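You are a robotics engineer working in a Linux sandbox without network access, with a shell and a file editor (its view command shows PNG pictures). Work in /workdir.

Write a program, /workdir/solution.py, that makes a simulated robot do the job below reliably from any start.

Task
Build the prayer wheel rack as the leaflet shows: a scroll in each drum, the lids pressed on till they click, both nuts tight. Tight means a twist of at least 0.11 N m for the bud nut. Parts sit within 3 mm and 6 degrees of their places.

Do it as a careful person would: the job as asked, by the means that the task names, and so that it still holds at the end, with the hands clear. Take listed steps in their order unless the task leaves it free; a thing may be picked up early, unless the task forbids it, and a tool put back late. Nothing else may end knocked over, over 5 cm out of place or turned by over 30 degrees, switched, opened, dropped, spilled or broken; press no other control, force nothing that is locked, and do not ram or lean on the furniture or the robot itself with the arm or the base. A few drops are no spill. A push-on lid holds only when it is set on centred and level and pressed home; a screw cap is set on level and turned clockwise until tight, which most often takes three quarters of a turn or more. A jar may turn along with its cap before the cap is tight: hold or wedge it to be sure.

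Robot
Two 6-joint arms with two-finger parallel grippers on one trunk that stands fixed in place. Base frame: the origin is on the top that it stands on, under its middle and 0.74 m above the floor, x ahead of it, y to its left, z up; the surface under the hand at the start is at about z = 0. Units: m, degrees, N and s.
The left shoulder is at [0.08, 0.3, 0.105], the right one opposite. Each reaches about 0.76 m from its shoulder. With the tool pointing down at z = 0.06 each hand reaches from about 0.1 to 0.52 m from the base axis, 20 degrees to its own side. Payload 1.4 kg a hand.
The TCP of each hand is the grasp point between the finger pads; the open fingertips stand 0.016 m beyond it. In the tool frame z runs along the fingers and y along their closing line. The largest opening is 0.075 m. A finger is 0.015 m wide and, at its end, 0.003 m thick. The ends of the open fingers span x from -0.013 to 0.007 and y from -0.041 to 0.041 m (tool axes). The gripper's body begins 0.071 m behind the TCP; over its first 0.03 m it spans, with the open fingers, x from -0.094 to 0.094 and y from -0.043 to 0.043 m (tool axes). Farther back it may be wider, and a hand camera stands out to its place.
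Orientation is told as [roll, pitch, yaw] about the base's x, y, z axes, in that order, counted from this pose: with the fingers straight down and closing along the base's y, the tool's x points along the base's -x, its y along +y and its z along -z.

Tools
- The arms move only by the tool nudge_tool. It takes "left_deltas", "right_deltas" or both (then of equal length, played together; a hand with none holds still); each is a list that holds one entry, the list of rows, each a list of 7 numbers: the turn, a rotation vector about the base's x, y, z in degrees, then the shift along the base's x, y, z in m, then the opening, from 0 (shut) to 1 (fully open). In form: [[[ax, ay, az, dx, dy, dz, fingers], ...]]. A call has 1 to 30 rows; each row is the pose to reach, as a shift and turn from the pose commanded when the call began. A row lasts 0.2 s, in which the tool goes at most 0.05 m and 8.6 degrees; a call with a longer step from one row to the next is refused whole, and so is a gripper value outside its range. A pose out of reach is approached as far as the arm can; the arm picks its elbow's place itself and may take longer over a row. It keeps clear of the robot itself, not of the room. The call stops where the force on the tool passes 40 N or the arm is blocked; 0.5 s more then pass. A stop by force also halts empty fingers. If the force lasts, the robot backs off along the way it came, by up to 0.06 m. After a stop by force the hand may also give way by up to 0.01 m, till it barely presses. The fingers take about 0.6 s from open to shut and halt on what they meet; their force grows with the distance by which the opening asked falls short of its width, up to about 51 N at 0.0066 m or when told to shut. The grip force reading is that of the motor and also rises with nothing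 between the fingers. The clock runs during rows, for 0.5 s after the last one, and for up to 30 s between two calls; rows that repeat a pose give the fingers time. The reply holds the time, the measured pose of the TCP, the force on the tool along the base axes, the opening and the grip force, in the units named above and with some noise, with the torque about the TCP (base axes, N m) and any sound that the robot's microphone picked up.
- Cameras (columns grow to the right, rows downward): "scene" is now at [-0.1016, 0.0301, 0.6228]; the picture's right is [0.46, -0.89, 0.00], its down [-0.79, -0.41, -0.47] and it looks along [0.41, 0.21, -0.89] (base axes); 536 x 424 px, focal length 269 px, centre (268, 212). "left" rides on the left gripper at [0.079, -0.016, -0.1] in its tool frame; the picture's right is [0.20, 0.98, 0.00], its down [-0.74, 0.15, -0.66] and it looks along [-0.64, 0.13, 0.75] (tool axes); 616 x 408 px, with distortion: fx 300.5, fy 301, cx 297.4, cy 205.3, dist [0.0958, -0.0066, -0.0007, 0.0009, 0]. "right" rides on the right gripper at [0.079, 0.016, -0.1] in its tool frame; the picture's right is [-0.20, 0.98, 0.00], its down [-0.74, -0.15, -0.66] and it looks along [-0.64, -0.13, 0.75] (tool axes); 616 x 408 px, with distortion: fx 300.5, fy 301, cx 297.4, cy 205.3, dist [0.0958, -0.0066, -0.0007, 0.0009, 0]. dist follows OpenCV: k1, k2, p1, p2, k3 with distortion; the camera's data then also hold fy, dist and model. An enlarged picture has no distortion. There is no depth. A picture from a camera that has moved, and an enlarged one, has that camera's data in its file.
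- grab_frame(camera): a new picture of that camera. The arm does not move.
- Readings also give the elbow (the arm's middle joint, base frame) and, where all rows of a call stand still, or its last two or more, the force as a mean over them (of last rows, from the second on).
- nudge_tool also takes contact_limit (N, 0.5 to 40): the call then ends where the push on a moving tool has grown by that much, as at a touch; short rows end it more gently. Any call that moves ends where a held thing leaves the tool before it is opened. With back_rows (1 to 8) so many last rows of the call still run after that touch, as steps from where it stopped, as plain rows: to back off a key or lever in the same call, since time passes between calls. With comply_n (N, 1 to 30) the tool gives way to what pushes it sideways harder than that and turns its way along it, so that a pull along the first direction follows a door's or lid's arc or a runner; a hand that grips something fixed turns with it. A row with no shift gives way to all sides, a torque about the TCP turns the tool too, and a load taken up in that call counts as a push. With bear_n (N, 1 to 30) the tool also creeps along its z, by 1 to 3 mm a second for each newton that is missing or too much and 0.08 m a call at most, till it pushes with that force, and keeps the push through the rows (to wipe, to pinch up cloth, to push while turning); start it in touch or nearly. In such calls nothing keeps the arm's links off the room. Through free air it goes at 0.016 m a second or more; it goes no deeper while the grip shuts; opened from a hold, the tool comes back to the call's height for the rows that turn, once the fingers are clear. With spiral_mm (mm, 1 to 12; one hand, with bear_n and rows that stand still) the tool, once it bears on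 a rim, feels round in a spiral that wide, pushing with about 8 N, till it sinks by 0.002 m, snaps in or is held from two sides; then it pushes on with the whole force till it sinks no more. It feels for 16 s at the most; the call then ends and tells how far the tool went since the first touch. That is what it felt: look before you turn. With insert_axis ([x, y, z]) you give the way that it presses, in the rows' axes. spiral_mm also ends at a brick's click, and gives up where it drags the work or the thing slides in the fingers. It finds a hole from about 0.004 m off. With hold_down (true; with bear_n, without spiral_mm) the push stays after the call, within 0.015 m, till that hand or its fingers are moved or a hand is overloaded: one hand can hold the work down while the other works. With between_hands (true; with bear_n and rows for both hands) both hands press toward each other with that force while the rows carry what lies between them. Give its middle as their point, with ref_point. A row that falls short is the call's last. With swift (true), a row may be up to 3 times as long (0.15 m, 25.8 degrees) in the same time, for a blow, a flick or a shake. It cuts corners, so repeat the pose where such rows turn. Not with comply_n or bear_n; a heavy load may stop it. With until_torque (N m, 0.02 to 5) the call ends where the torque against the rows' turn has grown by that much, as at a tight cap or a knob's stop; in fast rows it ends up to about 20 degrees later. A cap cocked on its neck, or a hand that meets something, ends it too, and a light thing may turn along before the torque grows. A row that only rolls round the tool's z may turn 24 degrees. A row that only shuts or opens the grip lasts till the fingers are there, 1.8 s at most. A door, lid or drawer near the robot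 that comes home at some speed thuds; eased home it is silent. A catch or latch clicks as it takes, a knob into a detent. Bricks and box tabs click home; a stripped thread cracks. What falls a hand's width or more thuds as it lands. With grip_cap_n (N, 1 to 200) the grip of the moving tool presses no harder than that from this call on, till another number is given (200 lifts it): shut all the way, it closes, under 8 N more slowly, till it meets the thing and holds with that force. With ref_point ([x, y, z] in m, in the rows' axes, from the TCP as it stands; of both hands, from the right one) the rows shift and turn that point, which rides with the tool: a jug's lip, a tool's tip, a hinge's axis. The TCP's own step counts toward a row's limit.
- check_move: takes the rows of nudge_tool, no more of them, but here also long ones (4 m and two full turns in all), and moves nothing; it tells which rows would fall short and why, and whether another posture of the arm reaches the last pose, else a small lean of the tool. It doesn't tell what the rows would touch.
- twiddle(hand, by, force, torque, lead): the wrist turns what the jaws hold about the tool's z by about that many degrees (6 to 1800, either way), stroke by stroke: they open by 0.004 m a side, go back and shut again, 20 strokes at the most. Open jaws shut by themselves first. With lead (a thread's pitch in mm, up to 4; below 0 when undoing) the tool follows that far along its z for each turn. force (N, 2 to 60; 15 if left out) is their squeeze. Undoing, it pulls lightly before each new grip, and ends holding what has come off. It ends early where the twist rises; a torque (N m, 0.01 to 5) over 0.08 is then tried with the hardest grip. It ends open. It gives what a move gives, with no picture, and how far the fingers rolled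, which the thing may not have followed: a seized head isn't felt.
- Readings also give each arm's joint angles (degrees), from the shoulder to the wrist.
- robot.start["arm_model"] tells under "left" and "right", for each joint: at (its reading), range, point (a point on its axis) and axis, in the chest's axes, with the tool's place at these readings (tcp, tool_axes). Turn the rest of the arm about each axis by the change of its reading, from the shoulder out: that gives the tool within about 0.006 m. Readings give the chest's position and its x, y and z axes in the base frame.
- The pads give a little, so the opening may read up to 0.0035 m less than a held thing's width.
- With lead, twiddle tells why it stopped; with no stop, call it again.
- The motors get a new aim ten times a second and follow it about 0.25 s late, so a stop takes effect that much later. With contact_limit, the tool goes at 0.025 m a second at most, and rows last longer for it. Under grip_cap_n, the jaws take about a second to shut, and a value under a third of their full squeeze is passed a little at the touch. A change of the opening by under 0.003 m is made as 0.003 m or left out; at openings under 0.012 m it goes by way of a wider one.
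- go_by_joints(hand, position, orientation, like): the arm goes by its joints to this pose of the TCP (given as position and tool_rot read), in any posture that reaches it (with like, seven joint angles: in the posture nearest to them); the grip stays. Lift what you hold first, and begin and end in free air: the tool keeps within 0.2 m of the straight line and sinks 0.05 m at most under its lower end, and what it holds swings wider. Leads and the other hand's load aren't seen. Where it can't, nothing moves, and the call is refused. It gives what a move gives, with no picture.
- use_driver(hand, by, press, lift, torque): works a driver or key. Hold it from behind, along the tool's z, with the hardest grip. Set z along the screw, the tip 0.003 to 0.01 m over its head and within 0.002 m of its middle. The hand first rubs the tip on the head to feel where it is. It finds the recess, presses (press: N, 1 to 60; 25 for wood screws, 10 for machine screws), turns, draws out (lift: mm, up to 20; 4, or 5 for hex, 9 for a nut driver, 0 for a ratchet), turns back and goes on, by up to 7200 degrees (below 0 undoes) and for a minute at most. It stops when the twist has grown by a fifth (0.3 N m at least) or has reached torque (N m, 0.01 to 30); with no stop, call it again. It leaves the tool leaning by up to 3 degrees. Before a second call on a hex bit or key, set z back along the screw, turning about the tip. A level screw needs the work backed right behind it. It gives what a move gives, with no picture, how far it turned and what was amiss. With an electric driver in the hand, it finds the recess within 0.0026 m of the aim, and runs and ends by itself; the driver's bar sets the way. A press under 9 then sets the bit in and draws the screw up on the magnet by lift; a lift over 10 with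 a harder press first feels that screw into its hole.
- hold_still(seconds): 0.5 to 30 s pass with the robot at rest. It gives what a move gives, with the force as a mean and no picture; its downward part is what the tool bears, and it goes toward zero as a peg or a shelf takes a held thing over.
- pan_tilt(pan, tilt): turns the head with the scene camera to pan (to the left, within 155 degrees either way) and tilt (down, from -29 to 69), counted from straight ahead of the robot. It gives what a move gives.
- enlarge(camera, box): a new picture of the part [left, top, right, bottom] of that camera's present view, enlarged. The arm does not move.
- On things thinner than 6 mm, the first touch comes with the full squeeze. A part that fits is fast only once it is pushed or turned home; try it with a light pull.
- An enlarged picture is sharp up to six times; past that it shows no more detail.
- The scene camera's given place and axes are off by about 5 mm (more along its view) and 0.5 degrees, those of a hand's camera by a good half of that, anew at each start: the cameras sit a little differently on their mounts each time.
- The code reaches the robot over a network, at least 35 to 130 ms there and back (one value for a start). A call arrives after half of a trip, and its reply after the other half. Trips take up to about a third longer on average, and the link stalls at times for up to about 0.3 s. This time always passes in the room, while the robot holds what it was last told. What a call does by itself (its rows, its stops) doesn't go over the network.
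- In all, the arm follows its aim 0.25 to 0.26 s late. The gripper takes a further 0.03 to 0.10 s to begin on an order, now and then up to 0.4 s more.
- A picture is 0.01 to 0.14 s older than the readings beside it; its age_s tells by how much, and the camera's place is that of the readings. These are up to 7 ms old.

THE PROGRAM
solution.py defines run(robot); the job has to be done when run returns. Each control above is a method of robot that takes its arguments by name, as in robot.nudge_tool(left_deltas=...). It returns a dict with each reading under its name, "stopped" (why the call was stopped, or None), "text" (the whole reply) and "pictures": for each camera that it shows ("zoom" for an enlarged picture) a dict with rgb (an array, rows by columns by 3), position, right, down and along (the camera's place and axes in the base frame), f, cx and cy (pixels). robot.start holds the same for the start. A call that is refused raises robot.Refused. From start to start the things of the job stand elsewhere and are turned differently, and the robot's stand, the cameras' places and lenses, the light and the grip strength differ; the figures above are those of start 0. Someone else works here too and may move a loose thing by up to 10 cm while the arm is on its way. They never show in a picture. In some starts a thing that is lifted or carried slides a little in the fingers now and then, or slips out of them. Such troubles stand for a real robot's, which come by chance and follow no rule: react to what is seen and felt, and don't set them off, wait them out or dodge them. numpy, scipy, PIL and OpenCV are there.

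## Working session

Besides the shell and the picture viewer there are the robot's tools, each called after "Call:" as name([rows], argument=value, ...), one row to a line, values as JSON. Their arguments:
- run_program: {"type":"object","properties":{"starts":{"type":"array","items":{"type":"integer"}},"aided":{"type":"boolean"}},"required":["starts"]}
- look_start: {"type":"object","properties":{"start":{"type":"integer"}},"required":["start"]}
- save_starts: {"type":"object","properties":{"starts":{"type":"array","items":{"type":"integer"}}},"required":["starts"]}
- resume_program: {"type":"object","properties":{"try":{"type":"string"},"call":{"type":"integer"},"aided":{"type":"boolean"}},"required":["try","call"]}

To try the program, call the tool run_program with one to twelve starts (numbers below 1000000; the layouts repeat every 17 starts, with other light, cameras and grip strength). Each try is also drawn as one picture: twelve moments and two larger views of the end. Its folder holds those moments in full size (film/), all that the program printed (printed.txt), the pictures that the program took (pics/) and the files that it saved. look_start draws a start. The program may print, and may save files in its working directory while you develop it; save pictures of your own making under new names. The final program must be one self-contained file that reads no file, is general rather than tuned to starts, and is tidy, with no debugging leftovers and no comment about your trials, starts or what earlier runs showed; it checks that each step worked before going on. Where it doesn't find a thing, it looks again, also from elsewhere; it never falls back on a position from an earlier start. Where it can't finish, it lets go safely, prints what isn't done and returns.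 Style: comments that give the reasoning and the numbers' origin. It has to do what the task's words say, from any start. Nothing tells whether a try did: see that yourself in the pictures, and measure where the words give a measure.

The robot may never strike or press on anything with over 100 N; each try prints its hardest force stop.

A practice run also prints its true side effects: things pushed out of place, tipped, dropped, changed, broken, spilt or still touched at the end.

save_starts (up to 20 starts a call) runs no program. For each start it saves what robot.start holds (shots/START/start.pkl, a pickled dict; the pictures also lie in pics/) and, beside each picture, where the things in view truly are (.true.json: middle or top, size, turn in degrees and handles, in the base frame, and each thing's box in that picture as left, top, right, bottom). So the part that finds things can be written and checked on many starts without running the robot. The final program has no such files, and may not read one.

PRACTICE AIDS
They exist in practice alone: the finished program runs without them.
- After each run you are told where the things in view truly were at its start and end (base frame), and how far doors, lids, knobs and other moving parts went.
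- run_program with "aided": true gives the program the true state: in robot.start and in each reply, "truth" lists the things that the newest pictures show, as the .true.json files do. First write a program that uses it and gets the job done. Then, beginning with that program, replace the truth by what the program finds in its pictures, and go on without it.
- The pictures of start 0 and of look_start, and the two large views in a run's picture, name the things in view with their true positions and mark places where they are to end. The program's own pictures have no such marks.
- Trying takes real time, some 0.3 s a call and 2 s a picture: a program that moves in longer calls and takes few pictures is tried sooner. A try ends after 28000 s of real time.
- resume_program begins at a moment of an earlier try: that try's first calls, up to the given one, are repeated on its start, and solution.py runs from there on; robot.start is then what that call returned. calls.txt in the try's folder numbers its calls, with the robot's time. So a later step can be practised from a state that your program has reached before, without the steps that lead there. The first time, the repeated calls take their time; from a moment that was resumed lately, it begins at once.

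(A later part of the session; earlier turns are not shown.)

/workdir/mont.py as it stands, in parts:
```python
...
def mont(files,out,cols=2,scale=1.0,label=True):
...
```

```bash
cd /workdir; cat dev/vis.py; cat dev/dims.py; cat mont.py; cat solution.py
```

```text
import numpy as np, cv2
from scipy.spatial.transform import Rotation as Rot
UP=np.array([0,0,1.])
def unit(v): return v/np.maximum(np.linalg.norm(v,axis=-1,keepdims=True),1e-12)
def ramp(x,lo,hi): return np.clip((x-lo)/(hi-lo),0,1)
def frame(R=None,t=(0,0,0)):
    T=np.eye(4); T[:3,3]=t
    if R is not None: T[:3,:3]=R
    return T
inv=np.linalg.inv
def apply(T,P): return np.asarray(P)@T[:3,:3].T+T[:3,3]
def step(d): return frame(Rot.from_rotvec(d[:3]).as_matrix(),d[3:])
def gap(T): return np.r_[Rot.from_matrix(T[:3,:3]).as_rotvec(),T[:3,3]]
def adjoint(T):
    R,t=T[:3,:3],T[:3,3]; A=np.zeros((6,6)); A[:3,:3]=A[3:,3:]=R; A[3:,:3]=np.cross(t,R.T).T; return A
class View:
    def __init__(s,pic):
        s.pic=pic; s.rgb=cv2.GaussianBlur(pic['rgb'].astype(np.float32),(0,0),0.6); s.h,s.w=s.rgb.shape[:2]
        s.f=np.array([pic['f'],pic.get('fy',pic['f'])]); s.c=np.array([pic['cx'],pic['cy']])-0.5*0; s.dist=np.array(pic.get('dist',np.zeros(5)),float)
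        R=np.array([pic['right'],pic['down'],pic['along']]).T; U,_,V=np.linalg.svd(R); s.T=frame(U@V,pic['position'])
        L=np.log(s.rgb+4); u=L[...,0]-L[...,1]; v=L[...,1]-L[...,2]; s.u,s.v=u,v
        s.maps={'red':ramp(u,0.36,0.62),'gold':ramp(v,0.55,0.9)}
        s.maps['copper']=np.maximum(s.maps['red']*ramp(v,0.25,0.45),s.maps['gold'])
        s.dark=ramp(s.rgb[...,0]-s.rgb[...,2],34,22)*ramp(s.rgb.max(2),125,105)
        s.maps['dark']=s.dark
    def project(s,P):
        z=np.maximum(P[...,2],1e-3); x=P[...,0]/z; y=P[...,1]/z; k1,k2,p1,p2,_=s.dist
        r2=np.minimum(x*x+y*y,4); k=1+r2*(k1+k2*r2)
        return np.stack([x*k+2*p1*x*y+p2*(r2+2*x*x),y*k+p1*(r2+2*y*y)+2*p2*x*y],-1)*s.f+s.c
    def ray(s,uv):
        K=np.array([[s.f[0],0,s.c[0]],[0,s.f[1],s.c[1]],[0,0,1]])
        xy=cv2.undistortPoints(np.array(uv,float).reshape(-1,1,2),K,s.dist).reshape(-1,2)
        return unit(np.c_[xy,np.ones(len(xy))])
    def inside(s,uv,m=2): return (uv[...,0]>m)&(uv[...,0]<s.w-1-m)&(uv[...,1]>m)&(uv[...,1]<s.h-1-m)
def sample(img,uv):
    sh=uv.shape[:-1]; m=uv.reshape(-1,2).astype(np.float32); n=len(m); w=1024
    m=np.concatenate([m,np.zeros((-n%w,2),np.float32)]).reshape(-1,w,2)
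    o=cv2.remap(img,m,None,cv2.INTER_LINEAR,borderMode=cv2.BORDER_REPLICATE)
    return o.reshape(-1,*img.shape[2:])[:n].reshape(*sh,*img.shape[2:])
class Box:
    def __init__(s,c,size,colour='red',bevel=0.001,pitch=0.005): s.c,s.half,s.colour,s.bevel,s.pitch=np.array(c,float),np.array(size)/2,colour,bevel,pitch
    def outline(s,eye):
        P,M=[],[]; e=eye-s.c; h=s.half-s.bevel
        for k in range(3):
            i,j=(k+1)%3,(k+2)%3; n=max(2,int(round(2*s.half[k]/s.pitch)))
            for a in(-1,1):
                for b in(-1,1):
                    if (e[i]*a>s.half[i])==(e[j]*b>s.half[j]): continue
                    Q=np.zeros((n,3)); Q[:,k]=((np.arange(n)+.5)/n*2-1)*(h[k]-0.001); Q[:,i]=a*h[i]; Q[:,j]=b*h[j]
                    m=unit(np.cross(np.eye(3)[k],Q-e)); m*=np.sign(m[:,i]*a+m[:,j]*b)[:,None]
                    P.append(s.c+Q+s.bevel*m); M.append(m)
        return np.vstack(P),np.vstack(M)
    def hides(s,eye,P,grow=0):
        d=eye-P; d=np.where(np.abs(d)<1e-9,1e-9,d); a=(s.c-s.half-grow-P)/d; b=(s.c+s.half+grow-P)/d
        lo=np.minimum(a,b).max(1); hi=np.maximum(a,b).min(1)
        return (hi>lo)&(hi>0)&(lo<1)
class Turned:
    """convex body of revolution: profile rows (r,z) from bottom to top"""
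    def __init__(s,c,prof,colour,pitch=0.003,creases=()): s.c,s.prof,s.colour,s.pitch,s.creases=np.array(c,float),np.array(prof,float),colour,pitch,creases
    def outline(s,eye):
        e=eye-s.c; r,z=s.prof.T; rho=np.hypot(*e[:2]); az=np.arctan2(e[1],e[0])
        n=unit(np.c_[np.diff(z),-np.diff(r)]); n=np.vstack([[0,-1],n,[0,1]]); r0=np.r_[r[0],r]; z0=np.r_[z[0],z]
        # face k is seen where cos(angle from the eye's side) exceeds lim[k]
        lim=(n[:,0]*r0-n[:,1]*(e[2]-z0))/np.maximum(n[:,0]*rho,1e-9); turn=np.arccos(np.clip(lim,-1,1))
        A,Rr,Z,T=[],[],[],[]
        for k in range(len(r)):
            lo,hi=sorted(turn[k:k+2]); cnt=int(round((hi-lo)*max(r[k],0.008)/s.pitch))
            if r[k]<1e-4: continue
            for sg in(-1,1):
                a=az+sg*(lo+(hi-lo)*(np.arange(cnt)+.5)/max(cnt,1)); A.append(a); Rr.append(np.full(cnt,r[k])); Z.append(np.full(cnt,z[k])); T.append(np.c_[-np.sin(a),np.cos(a),0*a])
        for k in range(len(r)-1):
            if abs(lim[k+1])>=1: continue
            cnt=int(round(np.hypot(r[k+1]-r[k],z[k+1]-z[k])/s.pitch)); t=(np.arange(cnt)+.5)/max(cnt,1); dr,dz=s.prof[k+1]-s.prof[k]
            for sg in(-1,1):
                a=np.full(cnt,az+sg*turn[k+1]); A.append(a); Rr.append(r[k]+dr*t); Z.append(z[k]+dz*t); T.append(np.c_[dr*np.cos(a),dr*np.sin(a),dz+0*a])
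        A,Rr,Z,T=np.concatenate(A),np.concatenate(Rr),np.concatenate(Z),np.vstack(T)
        Q=np.c_[Rr*np.cos(A),Rr*np.sin(A),Z]; m=unit(np.cross(T,Q-e)); m*=np.sign(((Q-[0,0,z.mean()])*m).sum(1))[:,None]
        return s.c+Q,m
    def hides(s,eye,P,grow=0):
        r=s.prof[:,0].max()+grow; p=P-s.c; d=eye-P; a=(d[:,:2]**2).sum(1)+1e-12; b=(p[:,:2]*d[:,:2]).sum(1); D=b*b-a*((p[:,:2]**2).sum(1)-r*r); q=np.sqrt(np.maximum(D,0))
        dz=np.where(np.abs(d[:,2])<1e-9,1e-9,d[:,2]); z0=(s.prof[0,1]-grow-p[:,2])/dz; z1=(s.prof[-1,1]+grow-p[:,2])/dz
        lo=np.maximum((-b-q)/a,np.minimum(z0,z1)); hi=np.minimum((-b+q)/a,np.maximum(z0,z1))
        return (D>0)&(hi>lo)&(hi>0)&(lo<1)
class Ring:
    def __init__(s,c,r,pitch=0.003,colour='edge',near=False): s.c,s.r,s.pitch,s.colour,s.near=np.array(c,float),r,pitch,colour,near
    def outline(s,eye):
        n=max(12,int(2*np.pi*s.r/s.pitch)); a=np.arange(n)*2*np.pi/n; o=np.c_[np.cos(a),np.sin(a),0*a]; Q=s.c+s.r*o
        m=unit(np.cross(np.cross(UP,o),Q-eye)); m*=np.sign((m*o).sum(1))[:,None]
        k=((eye-Q)*o).sum(1)>0 if s.near else np.ones(n,bool)
        k&=eye[2]>s.c[2]
        return Q[k],m[k]
    def hides(s,eye,P,grow=0): return np.zeros(len(P),bool)
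def outline(shapes,eye,others=()):
    P,M,I=[],[],[]
    for i,s in enumerate(shapes):
        if s.colour is None: continue
        p,m=s.outline(eye); P.append(p); M.append(m); I.append(np.full(len(p),i))
    P,M,I=np.vstack(P),np.vstack(M),np.concatenate(I); keep=np.ones(len(P),bool)
    Q=P+unit(eye-P)*0.0015
    ring=np.array([isinstance(s,Ring) for s in shapes])[I]
    for i,s in enumerate(shapes): keep&=(I==i)|~s.hides(eye,np.where(ring[:,None],Q+UP*0.0006,Q),0.0003)
    for T,ss in others:
        for s in ss: keep&=~s.hides(apply(T,eye),apply(T,P),0.002)
    return P[keep],M[keep],np.array([shapes[i].colour for i in I[keep]])
def pixels(view,T,P,M):
    Pc=apply(T,P); Mc=M@T[:3,:3].T; uv=view.project(Pc); e=1e-5
    t=unit(view.project(Pc+e*np.cross(Mc,unit(Pc)))-uv); n=np.c_[t[:,1],-t[:,0]]
    g=((view.project(Pc+e*Mc)-uv)*n).sum(1)/e; n*=np.sign(g)[:,None]
    return uv,n,np.abs(g),(Pc[:,2]>0.02)&view.inside(uv)
def search(view,shapes,T,cov,others=(),rounds=6,count=400):
    """annealed random search; T maps model to camera; cov is that of a step in model axes"""
    rng=np.random.default_rng(0); root=np.linalg.cholesky(cov); X=np.zeros((1,6)); spread=1.0; best=np.zeros(6)
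    colour=shapes[0].colour; img=view.maps[colour]
    for it in range(rounds):
        Tb=T@step(root@best); P,M,C=outline([s for s in shapes],inv(Tb)[:3,3],others); k=C==colour; P,M=P[k],M[k]
        k=slice(None,None,max(1,len(P)//120)); P,M=P[k],M[k]
        uv,n,g,ok=pixels(view,Tb,P,M)
        if ok.sum()<3: ok[:]=True
        J=np.c_[np.cross(P,M),M]*g[:,None]; sd=np.sqrt(np.median(((J@root)[ok]**2).sum(1)))*spread
        size=np.ptp(uv[ok],axis=0).min(); s=float(np.clip(0.3*sd,1.0,max(1.0,0.2*size))); B=cv2.GaussianBlur(img,(0,0),s*0.7)
        X=np.vstack([X,X[rng.integers(len(X),size=count)]+rng.normal(size=(count,6))*spread])
        D=X@root.T; Rm=T[:3,:3]@Rot.from_rotvec(D[:,:3]).as_matrix(); t=D[:,3:]@T[:3,:3].T+T[:3,3]
        U=view.project(P@Rm.transpose(0,2,1)+t[:,None]); w=view.inside(U,0)
        sc=((sample(B,U-1.3*s*n)-sample(B,U+1.3*s*n))*w).sum(1)/max(ok.sum(),0.3*len(P))-0.004*(X**2).sum(1)
        o=np.argsort(-sc); X=X[o[:count//20 if it<rounds//2 else count//60]]; best=X[0]; spread*=0.5
    return T@step(root@best),sc[o[0]]
def edges(view,T,P,M,C,reach):
    uv,n,g,ok=pixels(view,T,P,M); P,M,C,uv,n,g=P[ok],M[ok],C[ok],uv[ok],n[ok],g[ok]
    d=np.arange(-reach-3,reach+3.01,0.5); t=np.c_[-n[:,1],n[:,0]]; line=uv[:,None]+d[None,:,None]*n[:,None]
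    prof=sum(sample(view.rgb,line+k*t[:,None]) for k in(-1.2,0,1.2))/3
    G=np.linalg.norm(prof[:,8:-4]-prof[:,4:-8],axis=2); lum=prof.mean(2)+25; c=G/np.sqrt(lum[:,10:-2]*lum[:,2:-10])
    gate=np.full(G.shape,1.0)
    for name in set(C):
        k=C==name
        if name in view.maps:
            m=sample(view.maps[name],line[k]); gate[k]=0.25*m[:,1:-11]+0.75*np.clip(m[:,1:-11]-m[:,11:-1],-0.3,1)
        elif name=='steel':
            m=sample(view.u+view.v,line[k]); gate[k]=ramp(m[:,10:-2]-m[:,2:-10],-0.02,0.12)
    dk=sample(view.dark,line); shade=np.maximum(dk[:,:-12],dk[:,12:]); shade[np.isin(C,['dark','edge'])]=0
    shade[C=='steel']=dk[C=='steel',12:]
    S=np.maximum(gate,0)*(1-shade)*(c/(c+0.12))*view.inside(line[:,6:-6],1)
    peak=(G[:,1:-1]>=G[:,:-2])&(G[:,1:-1]>G[:,2:]); off=0.25*(G[:,:-2]-G[:,2:])/np.minimum(G[:,:-2]-2*G[:,1:-1]+G[:,2:],-1e-6)
    S=S[:,1:-1]*peak; D=d[7:-7]+off+0.17*(C=='red')[:,None]; top=np.argsort(-S,1)[:,:4]; i=np.arange(len(S))[:,None]
    return P,M,C,g,D[i,top],S[i,top],uv,n,shade[:,shade.shape[1]//2]
def fit(view,shapes,T,cov,others=(),T0=None,reaches=(8,5,3,3),full=False):
    T0=T if T0 is None else T0; W=inv(cov)
    for reach in reaches:
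        P,M,C,g,D,S,uv,n,sh=edges(view,T,*outline(shapes,inv(T)[:3,3],others),reach)
        J=np.c_[np.cross(P,M),M]*g[:,None]; x=np.zeros(6); x0=gap(inv(T0)@T); H=W
        if len(P)==0: return T,cov,0,0
        for sig in np.geomspace(reach*0.45,max(0.5,reach*0.15),6):
            r=D-(J@x)[:,None]; w=S*np.exp(-0.5*(r/sig)**2); w=w/(w.sum(1,keepdims=True)+0.08); wi=w.sum(1); tgt=(w*D).sum(1)/np.maximum(wi,1e-9)
            k=wi/(2*sig)**2; H=J.T@(J*k[:,None])+W; x=np.linalg.solve(H,J.T@(k*tgt)-W@x0)
        T=T@step(x)
    share=wi.sum()/max((1-sh).sum(),1)
    if full: return T,inv(H),share,wi.sum(),dict(P=P,M=M,C=C,J=J,res=tgt-J@x,w=wi,uv=uv+n*tgt[:,None],n=n)
    return T,inv(H),share,wi.sum()
def draw(view,shapes,T,others=(),k=2,im=None,col=(0,255,0)):
    if im is None: im=cv2.resize(cv2.cvtColor(view.pic['rgb'],cv2.COLOR_RGB2BGR),None,fx=k,fy=k,interpolation=cv2.INTER_CUBIC)
    P,M,C=outline(shapes,inv(T)[:3,3],others); uv,n,g,ok=pixels(view,T,P,M)
    for p in uv[ok]: cv2.circle(im,tuple(int(x) for x in np.round(((p+.5)*k-.5)*8)),6,col,-1,cv2.LINE_AA,3)
    return im
def stand_shapes(hb=26.5,px=128,pa=22,pb=22,hp=108,sx=76,sr=2.5,hs=118.5,tr=2.9,ht=131.7,L=290,Wd=84,bv=1.6,cone=2.9):
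    m=1e-3; S=[Box([0,0,hb*m/2],[L*m,Wd*m,hb*m],bevel=bv*m)]
    for k in(-1,1):
        S.append(Box([k*px*m,0,(hb+hp)*m/2],[pa*m,pb*m,(hp-hb)*m],bevel=bv*m)); S.append(Turned([k*px*m,0,0],np.array([[tr,hp],[tr,ht-1.5],[tr-1.1,ht]])*m,'steel'))
    for k in(-1,0,1): S.append(Turned([k*sx*m,0,0],np.array([[sr,hb],[sr,hs-cone],[0.8,hs]])*m,'steel',0.004))
    return S
def camcov(T,rot,pos):
    A=adjoint(inv(T)); return A@np.diag([np.radians(rot)**2]*3+[pos**2]*3)@A.T
from vis import *
from scipy.spatial import cKDTree
def refine(make,dims,free,obs,iters=6,reaches=(6,4,3),minshare=0.35):
    """obs: list of [view,T,cov,T0]"""
    dims=dict(dims)
    for it in range(iters):
        S=make(**dims); A=np.eye(len(free))*0.05; b=np.zeros(len(free)); shares=[]; rs=[]
        for o in obs:
            v,T,cov,T0=o[:4]; others=o[4] if len(o)>4 else ()
            res=fit(v,S,T,cov,others,T0=T0,reaches=reaches,full=True)
            if len(res)<5: continue
            T,c,sh,n,F=res; o[1]=T; shares.append(sh)
            if sh<minshare: continue
            eye=inv(T)[:3,3]; P0,M0,_=outline(S,eye,others); D=[]
            g=np.linalg.norm(F['J'][:,3:],axis=1)
            for k in free:
                d=dict(dims); d[k]+=0.01; P1,M1,_=outline(make(**d),eye,others)
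                j=cKDTree(np.c_[P1,M1*0.003]).query(np.c_[F['P'],F['M']*0.003])[1]
                D.append(np.clip(((P1[j]-F['P'])*F['M']).sum(1)/0.01,-0.002,0.002)*g)
            D=np.array(D).T; w=F['w']; J=F['J']; H=J.T@(J*w[:,None])+inv(cov); B=J.T@(D*w[:,None])
            A+=D.T@(D*w[:,None])-B.T@np.linalg.solve(H,B); b+=D.T@(w*F['res'])-B.T@np.linalg.solve(H,J.T@(w*F['res'])); rs.append(np.sqrt((w*F['res']**2).sum()/w.sum()))
        x=np.linalg.solve(A,b)
        for k,dx in zip(free,x): dims[k]+=float(dx)
        print(it,'share %.2f rms %.3f'%(np.median(shares),np.median(rs)),{k:round(dims[k],2) for k in free})
    print('sd',np.round(np.sqrt(np.diag(inv(A))),2))
    return dims
import sys, cv2, numpy as np
def mont(files,out,cols=2,scale=1.0,label=True):
    ims=[]
    for f in files:
        im=cv2.imread(f) if isinstance(f,str) else f
        if scale!=1: im=cv2.resize(im,None,fx=scale,fy=scale,interpolation=cv2.INTER_CUBIC if scale>1 else cv2.INTER_AREA)
        if label and isinstance(f,str): cv2.putText(im,'/'.join(f.split('/')[-3:]),(3,12),0,0.4,(255,255,0),1)
        ims.append(im)
    h=max(i.shape[0] for i in ims); w=max(i.shape[1] for i in ims)
    rows=(len(ims)+cols-1)//cols
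    M=np.zeros((rows*h,cols*w,3),np.uint8)
    for k,i in enumerate(ims):
        M[k//cols*h:k//cols*h+i.shape[0],k%cols*w:k%cols*w+i.shape[1]]=i
    cv2.imwrite(out,M)
if __name__=='__main__':
    mont(sys.argv[4:],sys.argv[1],int(sys.argv[2]),float(sys.argv[3]))
import sys; sys.path.insert(0,'/workdir/dev')
from kin import *; from vis import *
import pickle, time
def run(robot):
    A=Arm(robot,'left'); B=Arm(robot,'right'); LOG=[]
    out=open('log.txt','w')
    def P(*a): print(*a,file=out,flush=True)
    def snap(cam,tag,p=None,half=40,gold=True):
        r=robot.grab_frame(camera=cam); LOG.append((tag,A.r,r)); v=View(r['pictures'][cam])
        if p is not None:
            uv=v.project(apply(inv(v.T),p))
            if gold:
                n,lab,st,cen=cv2.connectedComponentsWithStats((v.maps['copper']>0.6).astype(np.uint8))
                k=[i for i in range(1,n) if st[i,4]>80]
                if k: uv=cen[min(k,key=lambda i:np.linalg.norm(cen[i]-uv))]
            hw=half*v.w/v.h; u=np.clip(uv[0],hw,v.w-hw); w=np.clip(uv[1],half,v.h-half)
            LOG.append((tag+'_z',A.r,robot.enlarge(camera=cam,box=[int(u-hw),int(w-half),int(u+hw),int(w+half)])))
        pickle.dump(LOG,open('log.pkl','wb'))
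        return r
    A.line([0.3,0.3,0.19],toolR(0,20)); B.line([0.3,-0.3,0.2],toolR(0,20))
    B.joint(ik('right',[0.20,-0.08,0.33],toolR(57,48)))
    # gripper from the other hand's camera
    for g,a5 in ((1,0),(1,-85),(0.3,-85),(1,85)):
        A.g=g; a=ik('left',[0.3,0.14,0.23],toolR(-34,25)); a[5]=a5; A.joint(a,hold=3)
        snap('right','grip%s_%s'%(g,a5),A.p-A.R[:,2]*0.06+[0,0,-0.04],95,False); snap('left','own%s'%g)
    for name,xy,zt,g,tilt in (('drum lid',(0.375,0.128),0.012,0.5,15),('bud nut',(0.408,0.439),0.003,0.7,15),('wheel drum',(0.11,0.483),0.02,1,0),('paper scroll',(0.401,0.543),0.015,1,15),('bearing bush',(0.118,0.113),0.0,0.6,0)):
        az=azim('left',xy); R=toolR(az,tilt)
        A.g=g
        A.joint(ik('left',[*xy,0.17],toolR(az,tilt+10)))
        A.line([*xy,0.075],R,hold=1); snap('left',name+'_above',[*xy,0.015],55)
        if name=='bearing bush':
            A.line([*xy,0.035],R); r=A.line([*xy,-0.02],R,step=0.004,contact_limit=4); P(r['text'][:330])
            r=A.line(A.p,R,hold=2); P(r['left_position'],r['left_mean force'])
        else: A.line([*xy,zt+0.010],R,step=0.02,hold=1)
        snap('left',name+'_at',[*xy,0.015],75 if name in('wheel drum','drum lid') else 55)
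        p0=A.p.copy()
        r=A.grip(0,grip_cap_n=15); P(name,r['left_position'],r['left_gripper_width'],r['left_gripper_force'],r['stopped'])
        A.line([*xy,0.17],toolR(az,tilt+10)); q=A.qc()
        A.joint(ik('left',[0.3,0.12,0.25],toolR(-34,tilt+15)),hold=1) if 0 else A.joint(ik('left',[0.3,0.12,0.25],toolR(-34,33)),hold=1)
        r=snap('left',name+'_held'); P(A.r['left_position'],A.r['left_tool_rot'],A.r['left_gripper_width'],[t for t in r['truth'] if t['centre'][2]>0.15])
        snap('right',name+'_side',A.p+A.R[:,2]*0.01+[0,0,-0.045],34)
        a=A.qc(); a[3]-=10; a[4]=-60; a[5]=0
        A.joint(a,hold=1); snap('right',name+'_under',A.p+A.R[:,2]*0.01+[0,0,-0.03],45)
        A.joint(q); A.line(p0+[0,0,0.002],R,step=0.02); A.grip(g); A.line([*xy,0.17],toolR(az,tilt+10))
    for p,t in (([0.201,0.335,0.03],15),([0.201,0.335,0.03],0),([0.201,0.335,0.03],-15),([0.16,0.3,0.03],-15)):
        A.joint(ik('left',[0.3,0.3,0.18],toolR(0,20)))
        R=toolR(azim('left',p),t); P(p,t,robot.check_move(left_deltas=[[[*map(float,Rot.from_matrix(R@A.R.T).as_rotvec(degrees=True)),*map(float,p-A.p),1]]])['text'])
```

View /workdir/start0/pics/000_scene.png

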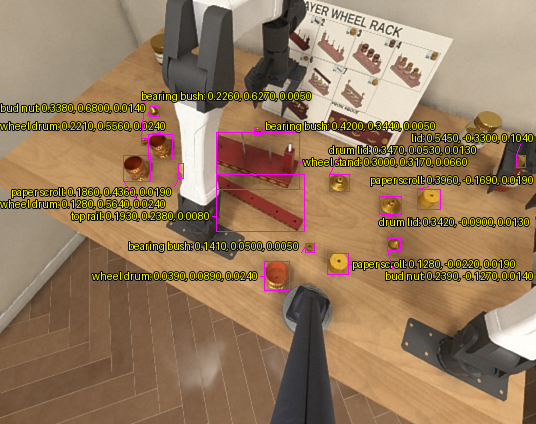

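```bash
cd /workdir; ls runs/008_start1/pics | head -80; python -c "
import pickle
L=pickle.load(open('runs/008_start1/log.pkl','rb'))
for t,a,r in L: print(t, list(r['pictures']), a['left_position'], a['left_tool_rot'])
"; cat shots/0/pics/000_scene.true.json | head -c 2500
```

```text
000_left.json
000_left.png
000_right.json
000_right.png
000_scene.json
000_scene.png
006_right.json
006_right.png
007_zoom.json
007_zoom.png
008_left.json
008_left.png
011_right.json
011_right.png
012_zoom.json
012_zoom.png
013_left.json
013_left.png
015_right.json
015_right.png
016_zoom.json
016_zoom.png
017_left.json
017_left.png
020_right.json
020_right.png
021_zoom.json
021_zoom.png
022_left.json
022_left.png
025_left.json
025_left.png
026_zoom.json
026_zoom.png
029_left.json
029_left.png
030_zoom.json
030_zoom.png
035_left.json
035_left.png
036_right.json
036_right.png
037_zoom.json
037_zoom.png
039_right.json
039_right.png
040_zoom.json
040_zoom.png
049_left.json
049_left.png
050_zoom.json
050_zoom.png
052_left.json
052_left.png
053_zoom.json
053_zoom.png
058_left.json
058_left.png
059_right.json
059_right.png
060_zoom.json
060_zoom.png
063_right.json
063_right.png
064_zoom.json
064_zoom.png
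073_left.json
073_left.png
074_zoom.json
074_zoom.png
076_left.json
076_left.png
077_zoom.json
077_zoom.png
083_left.json
083_left.png
084_right.json
084_right.png
085_zoom.json
085_zoom.png
grip1_0 ['right'] [0.2975, 0.1396, 0.2275] [-1.1, -25.3, -33.1]
grip1_0_z ['zoom'] [0.2975, 0.1396, 0.2275] [-1.1, -25.3, -33.1]
own1 ['left'] [0.2975, 0.1396, 0.2275] [-1.1, -25.3, -33.1]
grip1_-85 ['right'] [0.3537, 0.1562, 0.2447] [25.1, -3.1, -118.4]
grip1_-85_z ['zoom'] [0.3537, 0.1562, 0.2447] [25.1, -3.1, -118.4]
own1 ['left'] [0.3537, 0.1562, 0.2447] [25.1, -3.1, -118.4]
grip0.3_-85 ['right'] [0.3538, 0.1561, 0.2448] [25.1, -3.0, -118.6]
grip0.3_-85_z ['zoom'] [0.3538, 0.1561, 0.2448] [25.1, -3.0, -118.6]
own0.3 ['left'] [0.3538, 0.1561, 0.2448] [25.1, -3.0, -118.6]
grip1_85 ['right'] [0.3051, 0.0836, 0.2455] [-25.2, -2.0, 50.8]
grip1_85_z ['zoom'] [0.3051, 0.0836, 0.2455] [-25.2, -2.0, 50.8]
own1 ['left'] [0.3051, 0.0836, 0.2455] [-25.2, -2.0, 50.8]
drum lid_above ['left'] [0.3719, 0.1243, 0.0817] [-0.5, -15.5, -28.4]
drum lid_above_z ['zoom'] [0.3719, 0.1243, 0.0817] [-0.5, -15.5, -28.4]
drum lid_at ['left'] [0.3736, 0.1229, 0.0306] [-0.5, -15.8, -28.3]
drum lid_at_z ['zoom'] [0.3736, 0.1229, 0.0306] [-0.5, -15.8, -28.3]
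drum lid_held ['left'] [0.3031, 0.1181, 0.2444] [-0.2, -32.8, -34.7]
drum lid_side ['right'] [0.3031, 0.1181, 0.2444] [-0.2, -32.8, -34.7]
drum lid_side_z ['zoom'] [0.3031, 0.1181, 0.2444] [-0.2, -32.8, -34.7]
drum lid_under ['right'] [0.197, 0.0175, 0.322] [-58.7, -39.9, -36.8]
drum lid_under_z ['zoom'] [0.197, 0.0175, 0.322] [-58.7, -39.9, -36.8]
bud nut_above ['left'] [0.406, 0.4407, 0.0832] [0.4, -15.4, 22.5]
bud nut_above_z ['zoom'] [0.406, 0.4407, 0.0832] [0.4, -15.4, 22.5]
bud nut_at ['left'] [0.4083, 0.4418, 0.0233] [0.4, -15.8, 22.5]
bud nut_at_z ['zoom'] [0.4083, 0.4418, 0.0233] [0.4, -15.8, 22.5]
bud nut_held ['left'] [0.3037, 0.1167, 0.2521] [-0.3, -33.6, -34.8]
bud nut_side ['right'] [0.3037, 0.1167, 0.2521] [-0.3, -33.6, -34.8]
bud nut_side_z ['zoom'] [0.3037, 0.1167, 0.2521] [-0.3, -33.6, -34.8]
bud nut_under ['right'] [0.1998, 0.0168, 0.3254] [-58.0, -41.0, -36.9]
bud nut_under_z ['zoom'] [0.1998, 0.0168, 0.3254] [-58.0, -41.0, -36.9]
wheel drum_above ['left'] [0.1093, 0.4823, 0.0796] [0.1, -0.2, 75.1]
wheel drum_above_z ['zoom'] [0.1093, 0.4823, 0.0796] [0.1, -0.2, 75.1]
wheel drum_at ['left'] [0.109, 0.4842, 0.0361] [0.1, -0.6, 75.1]
wheel drum_at_z ['zoom'] [0.109, 0.4842, 0.0361] [0.1, -0.6, 75.1]
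wheel drum_held ['left'] [0.2909, 0.1255, 0.2413] [0.1, -30.5, -35.1]
wheel drum_side ['right'] [0.2909, 0.1255, 0.2413] [0.1, -30.5, -35.1]
wheel drum_side_z ['zoom'] [0.2909, 0.1255, 0.2413] [0.1, -30.5, -35.1]
wheel drum_under ['right'] [0.1946, 0.0192, 0.3195] [-57.8, -40.0, -37.1]
wheel drum_under_z ['zoom'] [0.1946, 0.0192, 0.3195] [-57.8, -40.0, -37.1]
paper scroll_above ['left'] [0.3999, 0.5411, 0.0844] [-0.5, -15.6, 35.1]
paper scroll_above_z ['zoom'] [0.3999, 0.5411, 0.0844] [-0.5, -15.6, 35.1]
paper scroll_at ['left'] [0.4018, 0.543, 0.0367] [-0.5, -15.9, 35.1]
paper scroll_at_z ['zoom'] [0.4018, 0.543, 0.0367] [-0.5, -15.9, 35.1]
paper scroll_held ['left'] [0.3055, 0.1144, 0.2526] [-0.4, -34.0, -34.6]
paper scroll_side ['right'] [0.3055, 0.1144, 0.2526] [-0.4, -34.0, -34.6]
paper scroll_side_z ['zoom'] [0.3055, 0.1144, 0.2526] [-0.4, -34.0, -34.6]
paper scroll_under ['right'] [0.1989, 0.0158, 0.3253] [-58.6, -40.9, -37.0]
paper scroll_under_z ['zoom'] [0.1989, 0.0158, 0.3253] [-58.6, -40.9, -37.0]
bearing bush_above ['left'] [0.1167, 0.1128, 0.08] [-0.6, -0.1, -72.7]
bearing bush_above_z ['zoom'] [0.1167, 0.1128, 0.08] [-0.6, -0.1, -72.7]
bearing bush_at ['left'] [0.1157, 0.111, 0.0192] [-0.6, -0.2, -72.8]
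bearing bush_at_z ['zoom'] [0.1157, 0.111, 0.0192] [-0.6, -0.2, -72.8]
bearing bush_held ['left'] [0.2947, 0.1271, 0.2433] [0.7, -30.8, -35.4]
bearing bush_side ['right'] [0.2947, 0.1271, 0.2433] [0.7, -30.8, -35.4]
bearing bush_side_z ['zoom'] [0.2947, 0.1271, 0.2433] [0.7, -30.8, -35.4]
bearing bush_under ['right'] [0.1959, 0.0215, 0.3205] [-57.6, -40.2, -37.3]
bearing bush_under_z ['zoom'] [0.1959, 0.0215, 0.3205] [-57.6, -40.2, -37.3]
{"time_s": 0.0, "things": [{"name": "wheel stand", "centre": [0.3, 0.317, 0.066], "size": [0.29, 0.084, 0.132], "yaw": -86.0, "tilt": 0, "foot_top_z": [0.0, 0.132], "box": [216, 132, 299, 189]}, {"name": "bearing bush", "centre": [0.42, 0.344, 0.005], "size": [0.02, 0.02, 0.009], "yaw": -75.0, "tilt": 0, "foot_top_z": [0.0, 0.009], "box": [254, 127, 261, 134]}, {"name": "wheel drum", "centre": [0.221, 0.556, 0.024], "size": [0.052, 0.051, 0.048], "yaw": -74.0, "tilt": 0, "foot_top_z": [0.0, 0.048], "box": [148, 134, 172, 159]}, {"name": "paper scroll", "centre": [0.186, 0.436, 0.019], "size": [0.039, 0.039, 0.037], "yaw": 136.0, "tilt": 0, "foot_top_z": [0.0, 0.037], "box": [178, 163, 183, 178]}, {"name": "bearing bush", "centre": [0.226, 0.627, 0.005], "size": [0.02, 0.02, 0.009], "yaw": 36.0, "tilt": 0, "foot_top_z": [0.0, 0.009], "box": [141, 138, 148, 145]}, {"name": "wheel drum", "centre": [0.128, 0.564, 0.024], "size": [0.052, 0.051, 0.048], "yaw": 137.0, "tilt": 0, "foot_top_z": [0.0, 0.048], "box": [123, 155, 150, 181]}, {"name": "paper scroll", "centre": [0.396, -0.169, 0.019], "size": [0.039, 0.039, 0.037], "yaw": -11.0, "tilt": 0, "foot_top_z": [0.0, 0.037], "box": [417, 189, 440, 209]}, {"name": "bearing bush", "centre": [0.141, 0.05, 0.005], "size": [0.02, 0.02, 0.009], "yaw": 70.0, "tilt": 0, "foot_top_z": [0.0, 0.009], "box":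 [305, 243, 314, 252]}, {"name": "wheel drum", "centre": [0.039, 0.089, 0.024], "size": [0.052, 0.051, 0.048], "yaw": 95.0, "tilt": 0, "foot_top_z": [0.0, 0.048], "box": [264, 261, 289, 290]}, {"name": "paper scroll", "centre": [0.128, -0.022, 0.019], "size": [0.039, 0.039, 0.037], "yaw": 138.0, "tilt": 0, "foot_top_z": [0.0, 0.037], "box": [327, 253, 348, 274]}, {"name": "top rail", "centre": [0.193, 0.238, 0.008], "size": [0.29, 0.03, 0.015], "yaw": -94.0, "tilt": 0, "foot_top_z": [0.0, 0.015], "box": [216, 174, 304, 231]}, {"name": "drum lid", "centre": [0.347, 0.053, 0.013], "size": [0.054, 0.051, 0.026], "yaw": 57.0, "tilt": 0, "foot_top_z": [0.0, 0.026], "box": [329, 174, 349, 191]}, {"name": "drum lid", "centre": [0.342, -0.09, 0.013], "size": [0.054, 0.051, 0.026], "yaw": 156.0, "tilt": 0, "foot_top_z": [0.0, 0.026], "box": [379, 196, 401, 214]}, {"name": "bud nut", "centre": [0.338, 0.68, 0.014], "size": [0.026, 0.026, 0.027], "yaw": -168.0, "tilt": 0, "foot_top_z": [0.0, 0.027], "box": [149, 106, 159, 116]}, {"name": "bud nut", "centre": [0.239, -0.127, 0.014], "size": [0.026, 0.026, 0.027], "yaw": 79.0, "tilt"
```

```bash
cd /workdir; cat > dev/t6.py <<'E'
import sys; sys.path.insert(0,'/workdir'); 
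import pickle,cv2
from mont import mont
L=pickle.load(open('/workdir/runs/008_start1/log.pkl','rb'))
D={t:cv2.cvtColor(list(r['pictures'].values())[0]['rgb'],cv2.COLOR_RGB2BGR) for t,a,r in L}
n=['drum lid','bud nut','wheel drum','paper scroll','bearing bush']
mont([D[p+s] for p in n for s in('_above_z','_at_z','_held','_side_z')],'/workdir/pics/m.png',4,0.62)
E
python dev/t6.py; ls runs/006_start1/pics
```

```text
000_left.json
000_left.png
000_right.json
000_right.png
000_scene.json
000_scene.png
007_left.json
007_left.png
008_zoom.json
008_zoom.png
010_left.json
010_left.png
015_left.json
015_left.png
017_zoom.json
017_zoom.png
018_right.json
018_right.png
019_zoom.json
019_zoom.png
021_right.json
021_right.png
022_zoom.json
022_zoom.png
031_left.json
031_left.png
032_zoom.json
032_zoom.png
034_left.json
034_left.png
039_left.json
039_left.png
040_zoom.json
040_zoom.png
041_right.json
041_right.png
042_zoom.json
042_zoom.png
045_right.json
045_right.png
046_zoom.json
046_zoom.png
055_left.json
055_left.png
056_zoom.json
056_zoom.png
058_left.json
058_left.png
063_left.json
063_left.png
064_zoom.json
064_zoom.png
065_right.json
065_right.png
066_zoom.json
066_zoom.png
069_right.json
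069_right.png
070_zoom.json
070_zoom.png
079_left.json
079_left.png
```

View /workdir/pics/m.png

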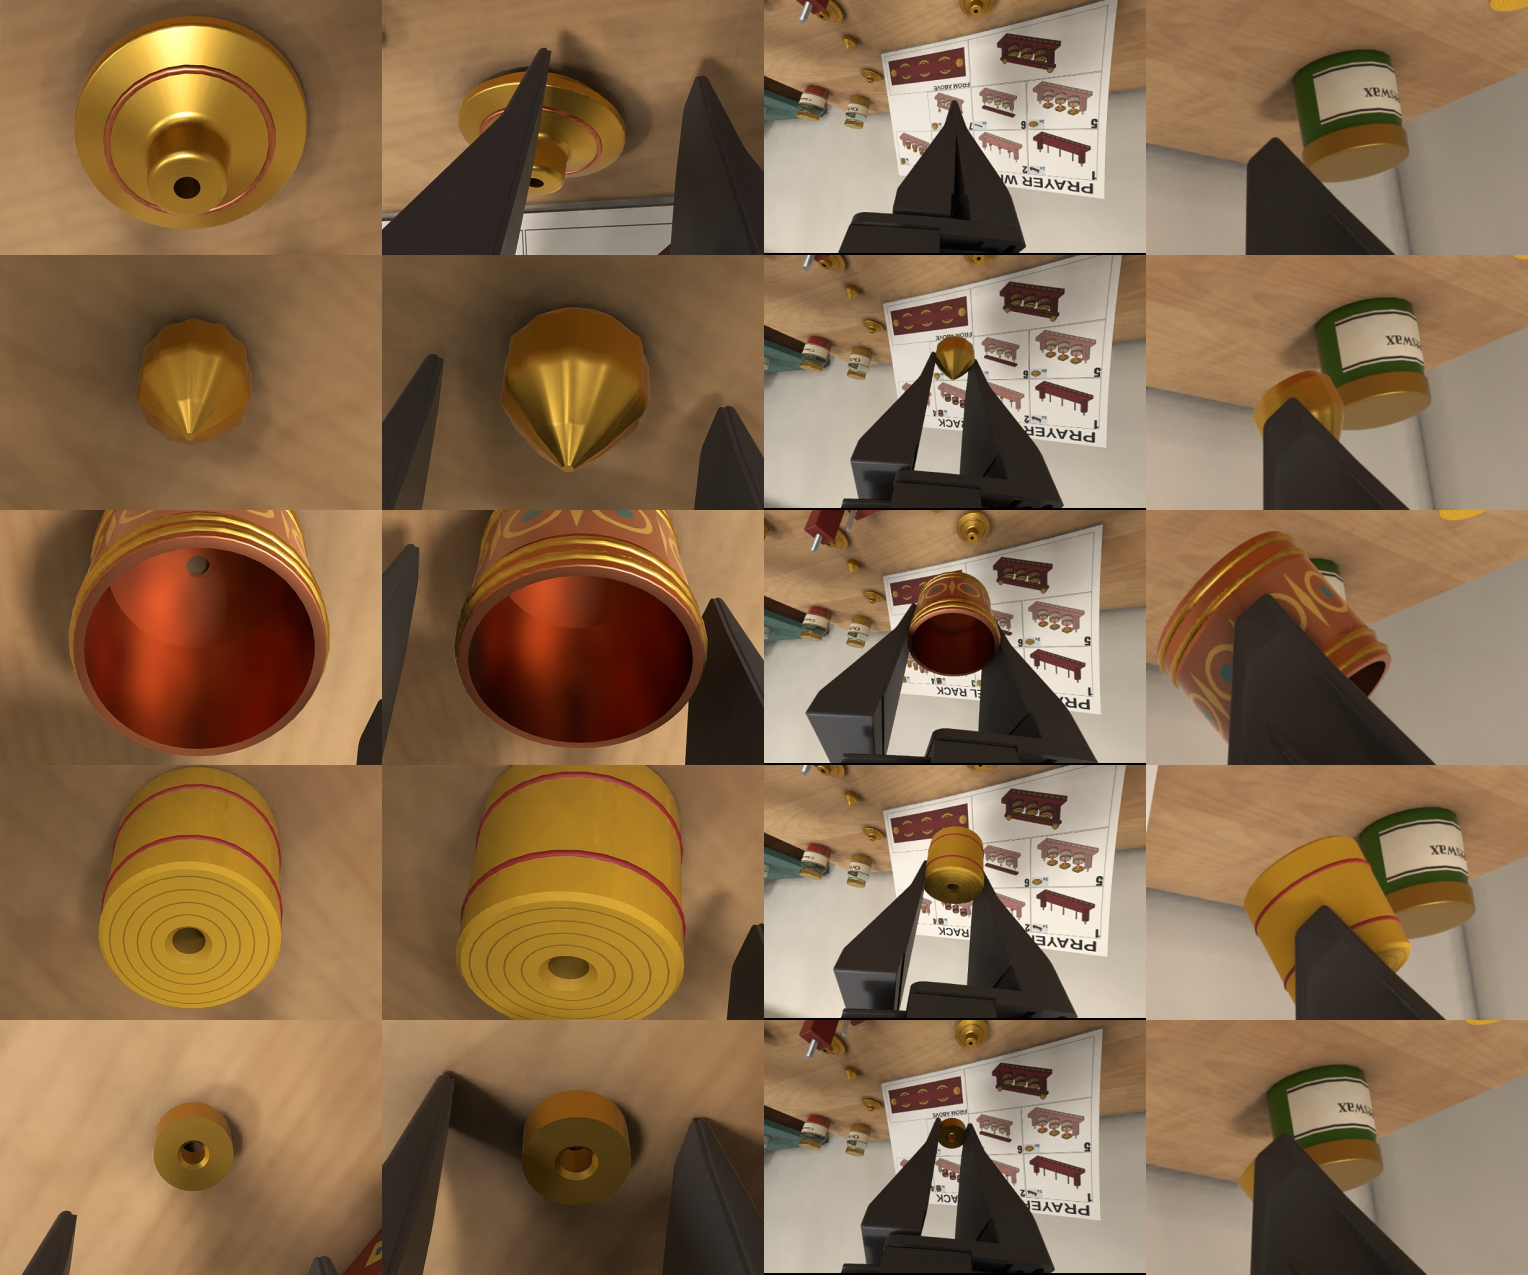

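```bash
cd /workdir; cat > dev/t6.py <<'E'
import sys; sys.path.insert(0,'/workdir'); 
import pickle,cv2,numpy as np
from mont import mont
L=pickle.load(open('/workdir/runs/008_start1/log.pkl','rb'))
def g(rgb): return (255*(cv2.cvtColor(rgb,cv2.COLOR_RGB2BGR)/255.)**0.55).astype(np.uint8)
D={t:g(list(r['pictures'].values())[0]['rgb']) for t,a,r in L}
S=pickle.load(open('/workdir/shots/3/start.pkl','rb'))
mont([g(S['pictures']['left']['rgb']),g(S['pictures']['right']['rgb']),D['own0.3'],D['grip1_0_z']],'/workdir/pics/m.png',2,1.25)
E
python dev/t6.py; cat dev/t5.py | head -70
```

```text
import sys; sys.path[:0]=['/workdir/dev','/workdir']
from kin import *; from vis import *; import pickle,time
from scipy.optimize import least_squares
np.set_printoptions(linewidth=250,precision=2,suppress=True)
cal=pickle.load(open('dev/calib.pkl','rb')); views=[]
for s in (1,11):
    st,LOG,FR=pickle.load(open(f'runs/007_start{s}/log.pkl','rb')); views+=[View(l[3]['pictures'][l[0]]) for l in LOG]
S=stand_shapes()
for o,v in zip(cal,views):
    T0=inv(v.T)@o['W']; o['T'],o['cov'],o['share'],n,F=fit(v,S,o['T'],camcov(T0,4,0.012),T0=T0,reaches=(3,),full=True)
    q=(F['uv']-v.c)/v.f; qn=(q*F['n']).sum(1); I=np.c_[qn*3,F['n'],qn*(q**2).sum(1)*3]
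    X=np.c_[F['J'],I,F['res']]*np.sqrt(F['w'])[:,None]; o['U']=np.linalg.qr(X,mode='r'); o['v']=v
def torque(h,a):
    def U(a):
        p,R,Sh,E,W,C=fk(h,a,True); G=C+R@[0.015,0,0.06]
        return 9.81*(1.5*(Sh[2]+E[2])/2+1.0*(E[2]+W[2])/2+0.45*W[2]+0.4*C[2]+0.75*G[2])
    return np.array([-(U(a+np.eye(6)[i]*0.01)-U(a))/np.radians(0.01) for i in range(6)])
for s in (1,11):
  for h in SIDE:
    O=[o for o in cal if o['s']==s and o['h']==h]
    for a,b in zip(O,O[1:]): b['dir']=np.sign(b['qc']-a['qc'])
    O[0]['dir']=np.zeros(6); O=[o for o in O if o['share']>0.58]
    p,R=fk(h,O[0]['q']); Mt=inv(frame(R,p))@O[0]['Tread']
    for o in O: o['tau']=torque(h,o['q'])
    for mode in ('flex','flex+lens'):
        def pred(x,o,e=0):
            q=o['q']+x[:6]+x[15:21]*o['tau']+e
            p,R=fk(h,q); C=frame(R,p)@Mt@step(np.r_[np.radians(x[6:9]),x[9:12]*1e-3]); W=o['W']@step(np.r_[0,0,np.radians(x[12]),x[13:15]*1e-3,0])
            return inv(C)@W
        x=np.zeros(25); sig=np.r_[[3]*6,[.3]*3,[3]*3,.3,.3,.3,[1]*6,np.array([2,3,3,1])*(1 if 'lens' in mode else 1e-3)]
        E=np.zeros((len(O),6)); se=np.array([.25,.1,.1,.1,.25,.3])
        for it in range(4):
            A=np.diag(1/sig**2); b=-x/sig**2; keep=[]; tot=[]
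            for o,e in zip(O,E):
                f=lambda x,e:o['U']@np.r_[gap(inv(o['T'])@pred(x,o,e)),x[21:25],-1]
                r=f(x,e); Jx=np.array([(f(x+1e-3*d,e)-r)/1e-3 for d in np.eye(25)]).T; Je=np.array([(f(x,e+1e-3*d)-r)/1e-3 for d in np.eye(6)]).T
                H=Je.T@Je+np.diag(1/se**2); B=Je.T@Jx; g=-Je.T@r-e/se**2
                A+=Jx.T@Jx-B.T@np.linalg.solve(H,B); b+=-Jx.T@r-B.T@np.linalg.solve(H,g); keep.append((H,B,g)); tot.append((r[:-1]**2).sum())
            dx=np.linalg.solve(A,b); x+=dx
            for e,(H,B,g) in zip(E,keep): e+=np.linalg.solve(H,g-B@dx)
        print(s,h,mode,'cost %.1f'%np.mean(tot),'off',x[:6],'mount',x[6:12],'flex',x[16:20],'lens',x[21:],'\n     joint noise',E.std(0))
    if (s,h) in((1,'left'),(11,'right')):
        for j in (0,3,4,5): print('   j',j,' '.join('%s%.2f/%.2f'%('-+'[int(o['dir'][j]>0)],o['tau'][j],e[j]+x[15+j]*o['tau'][j]) for o,e in sorted(zip(O,E),key=lambda t:t[0]['tau'][j])))
```

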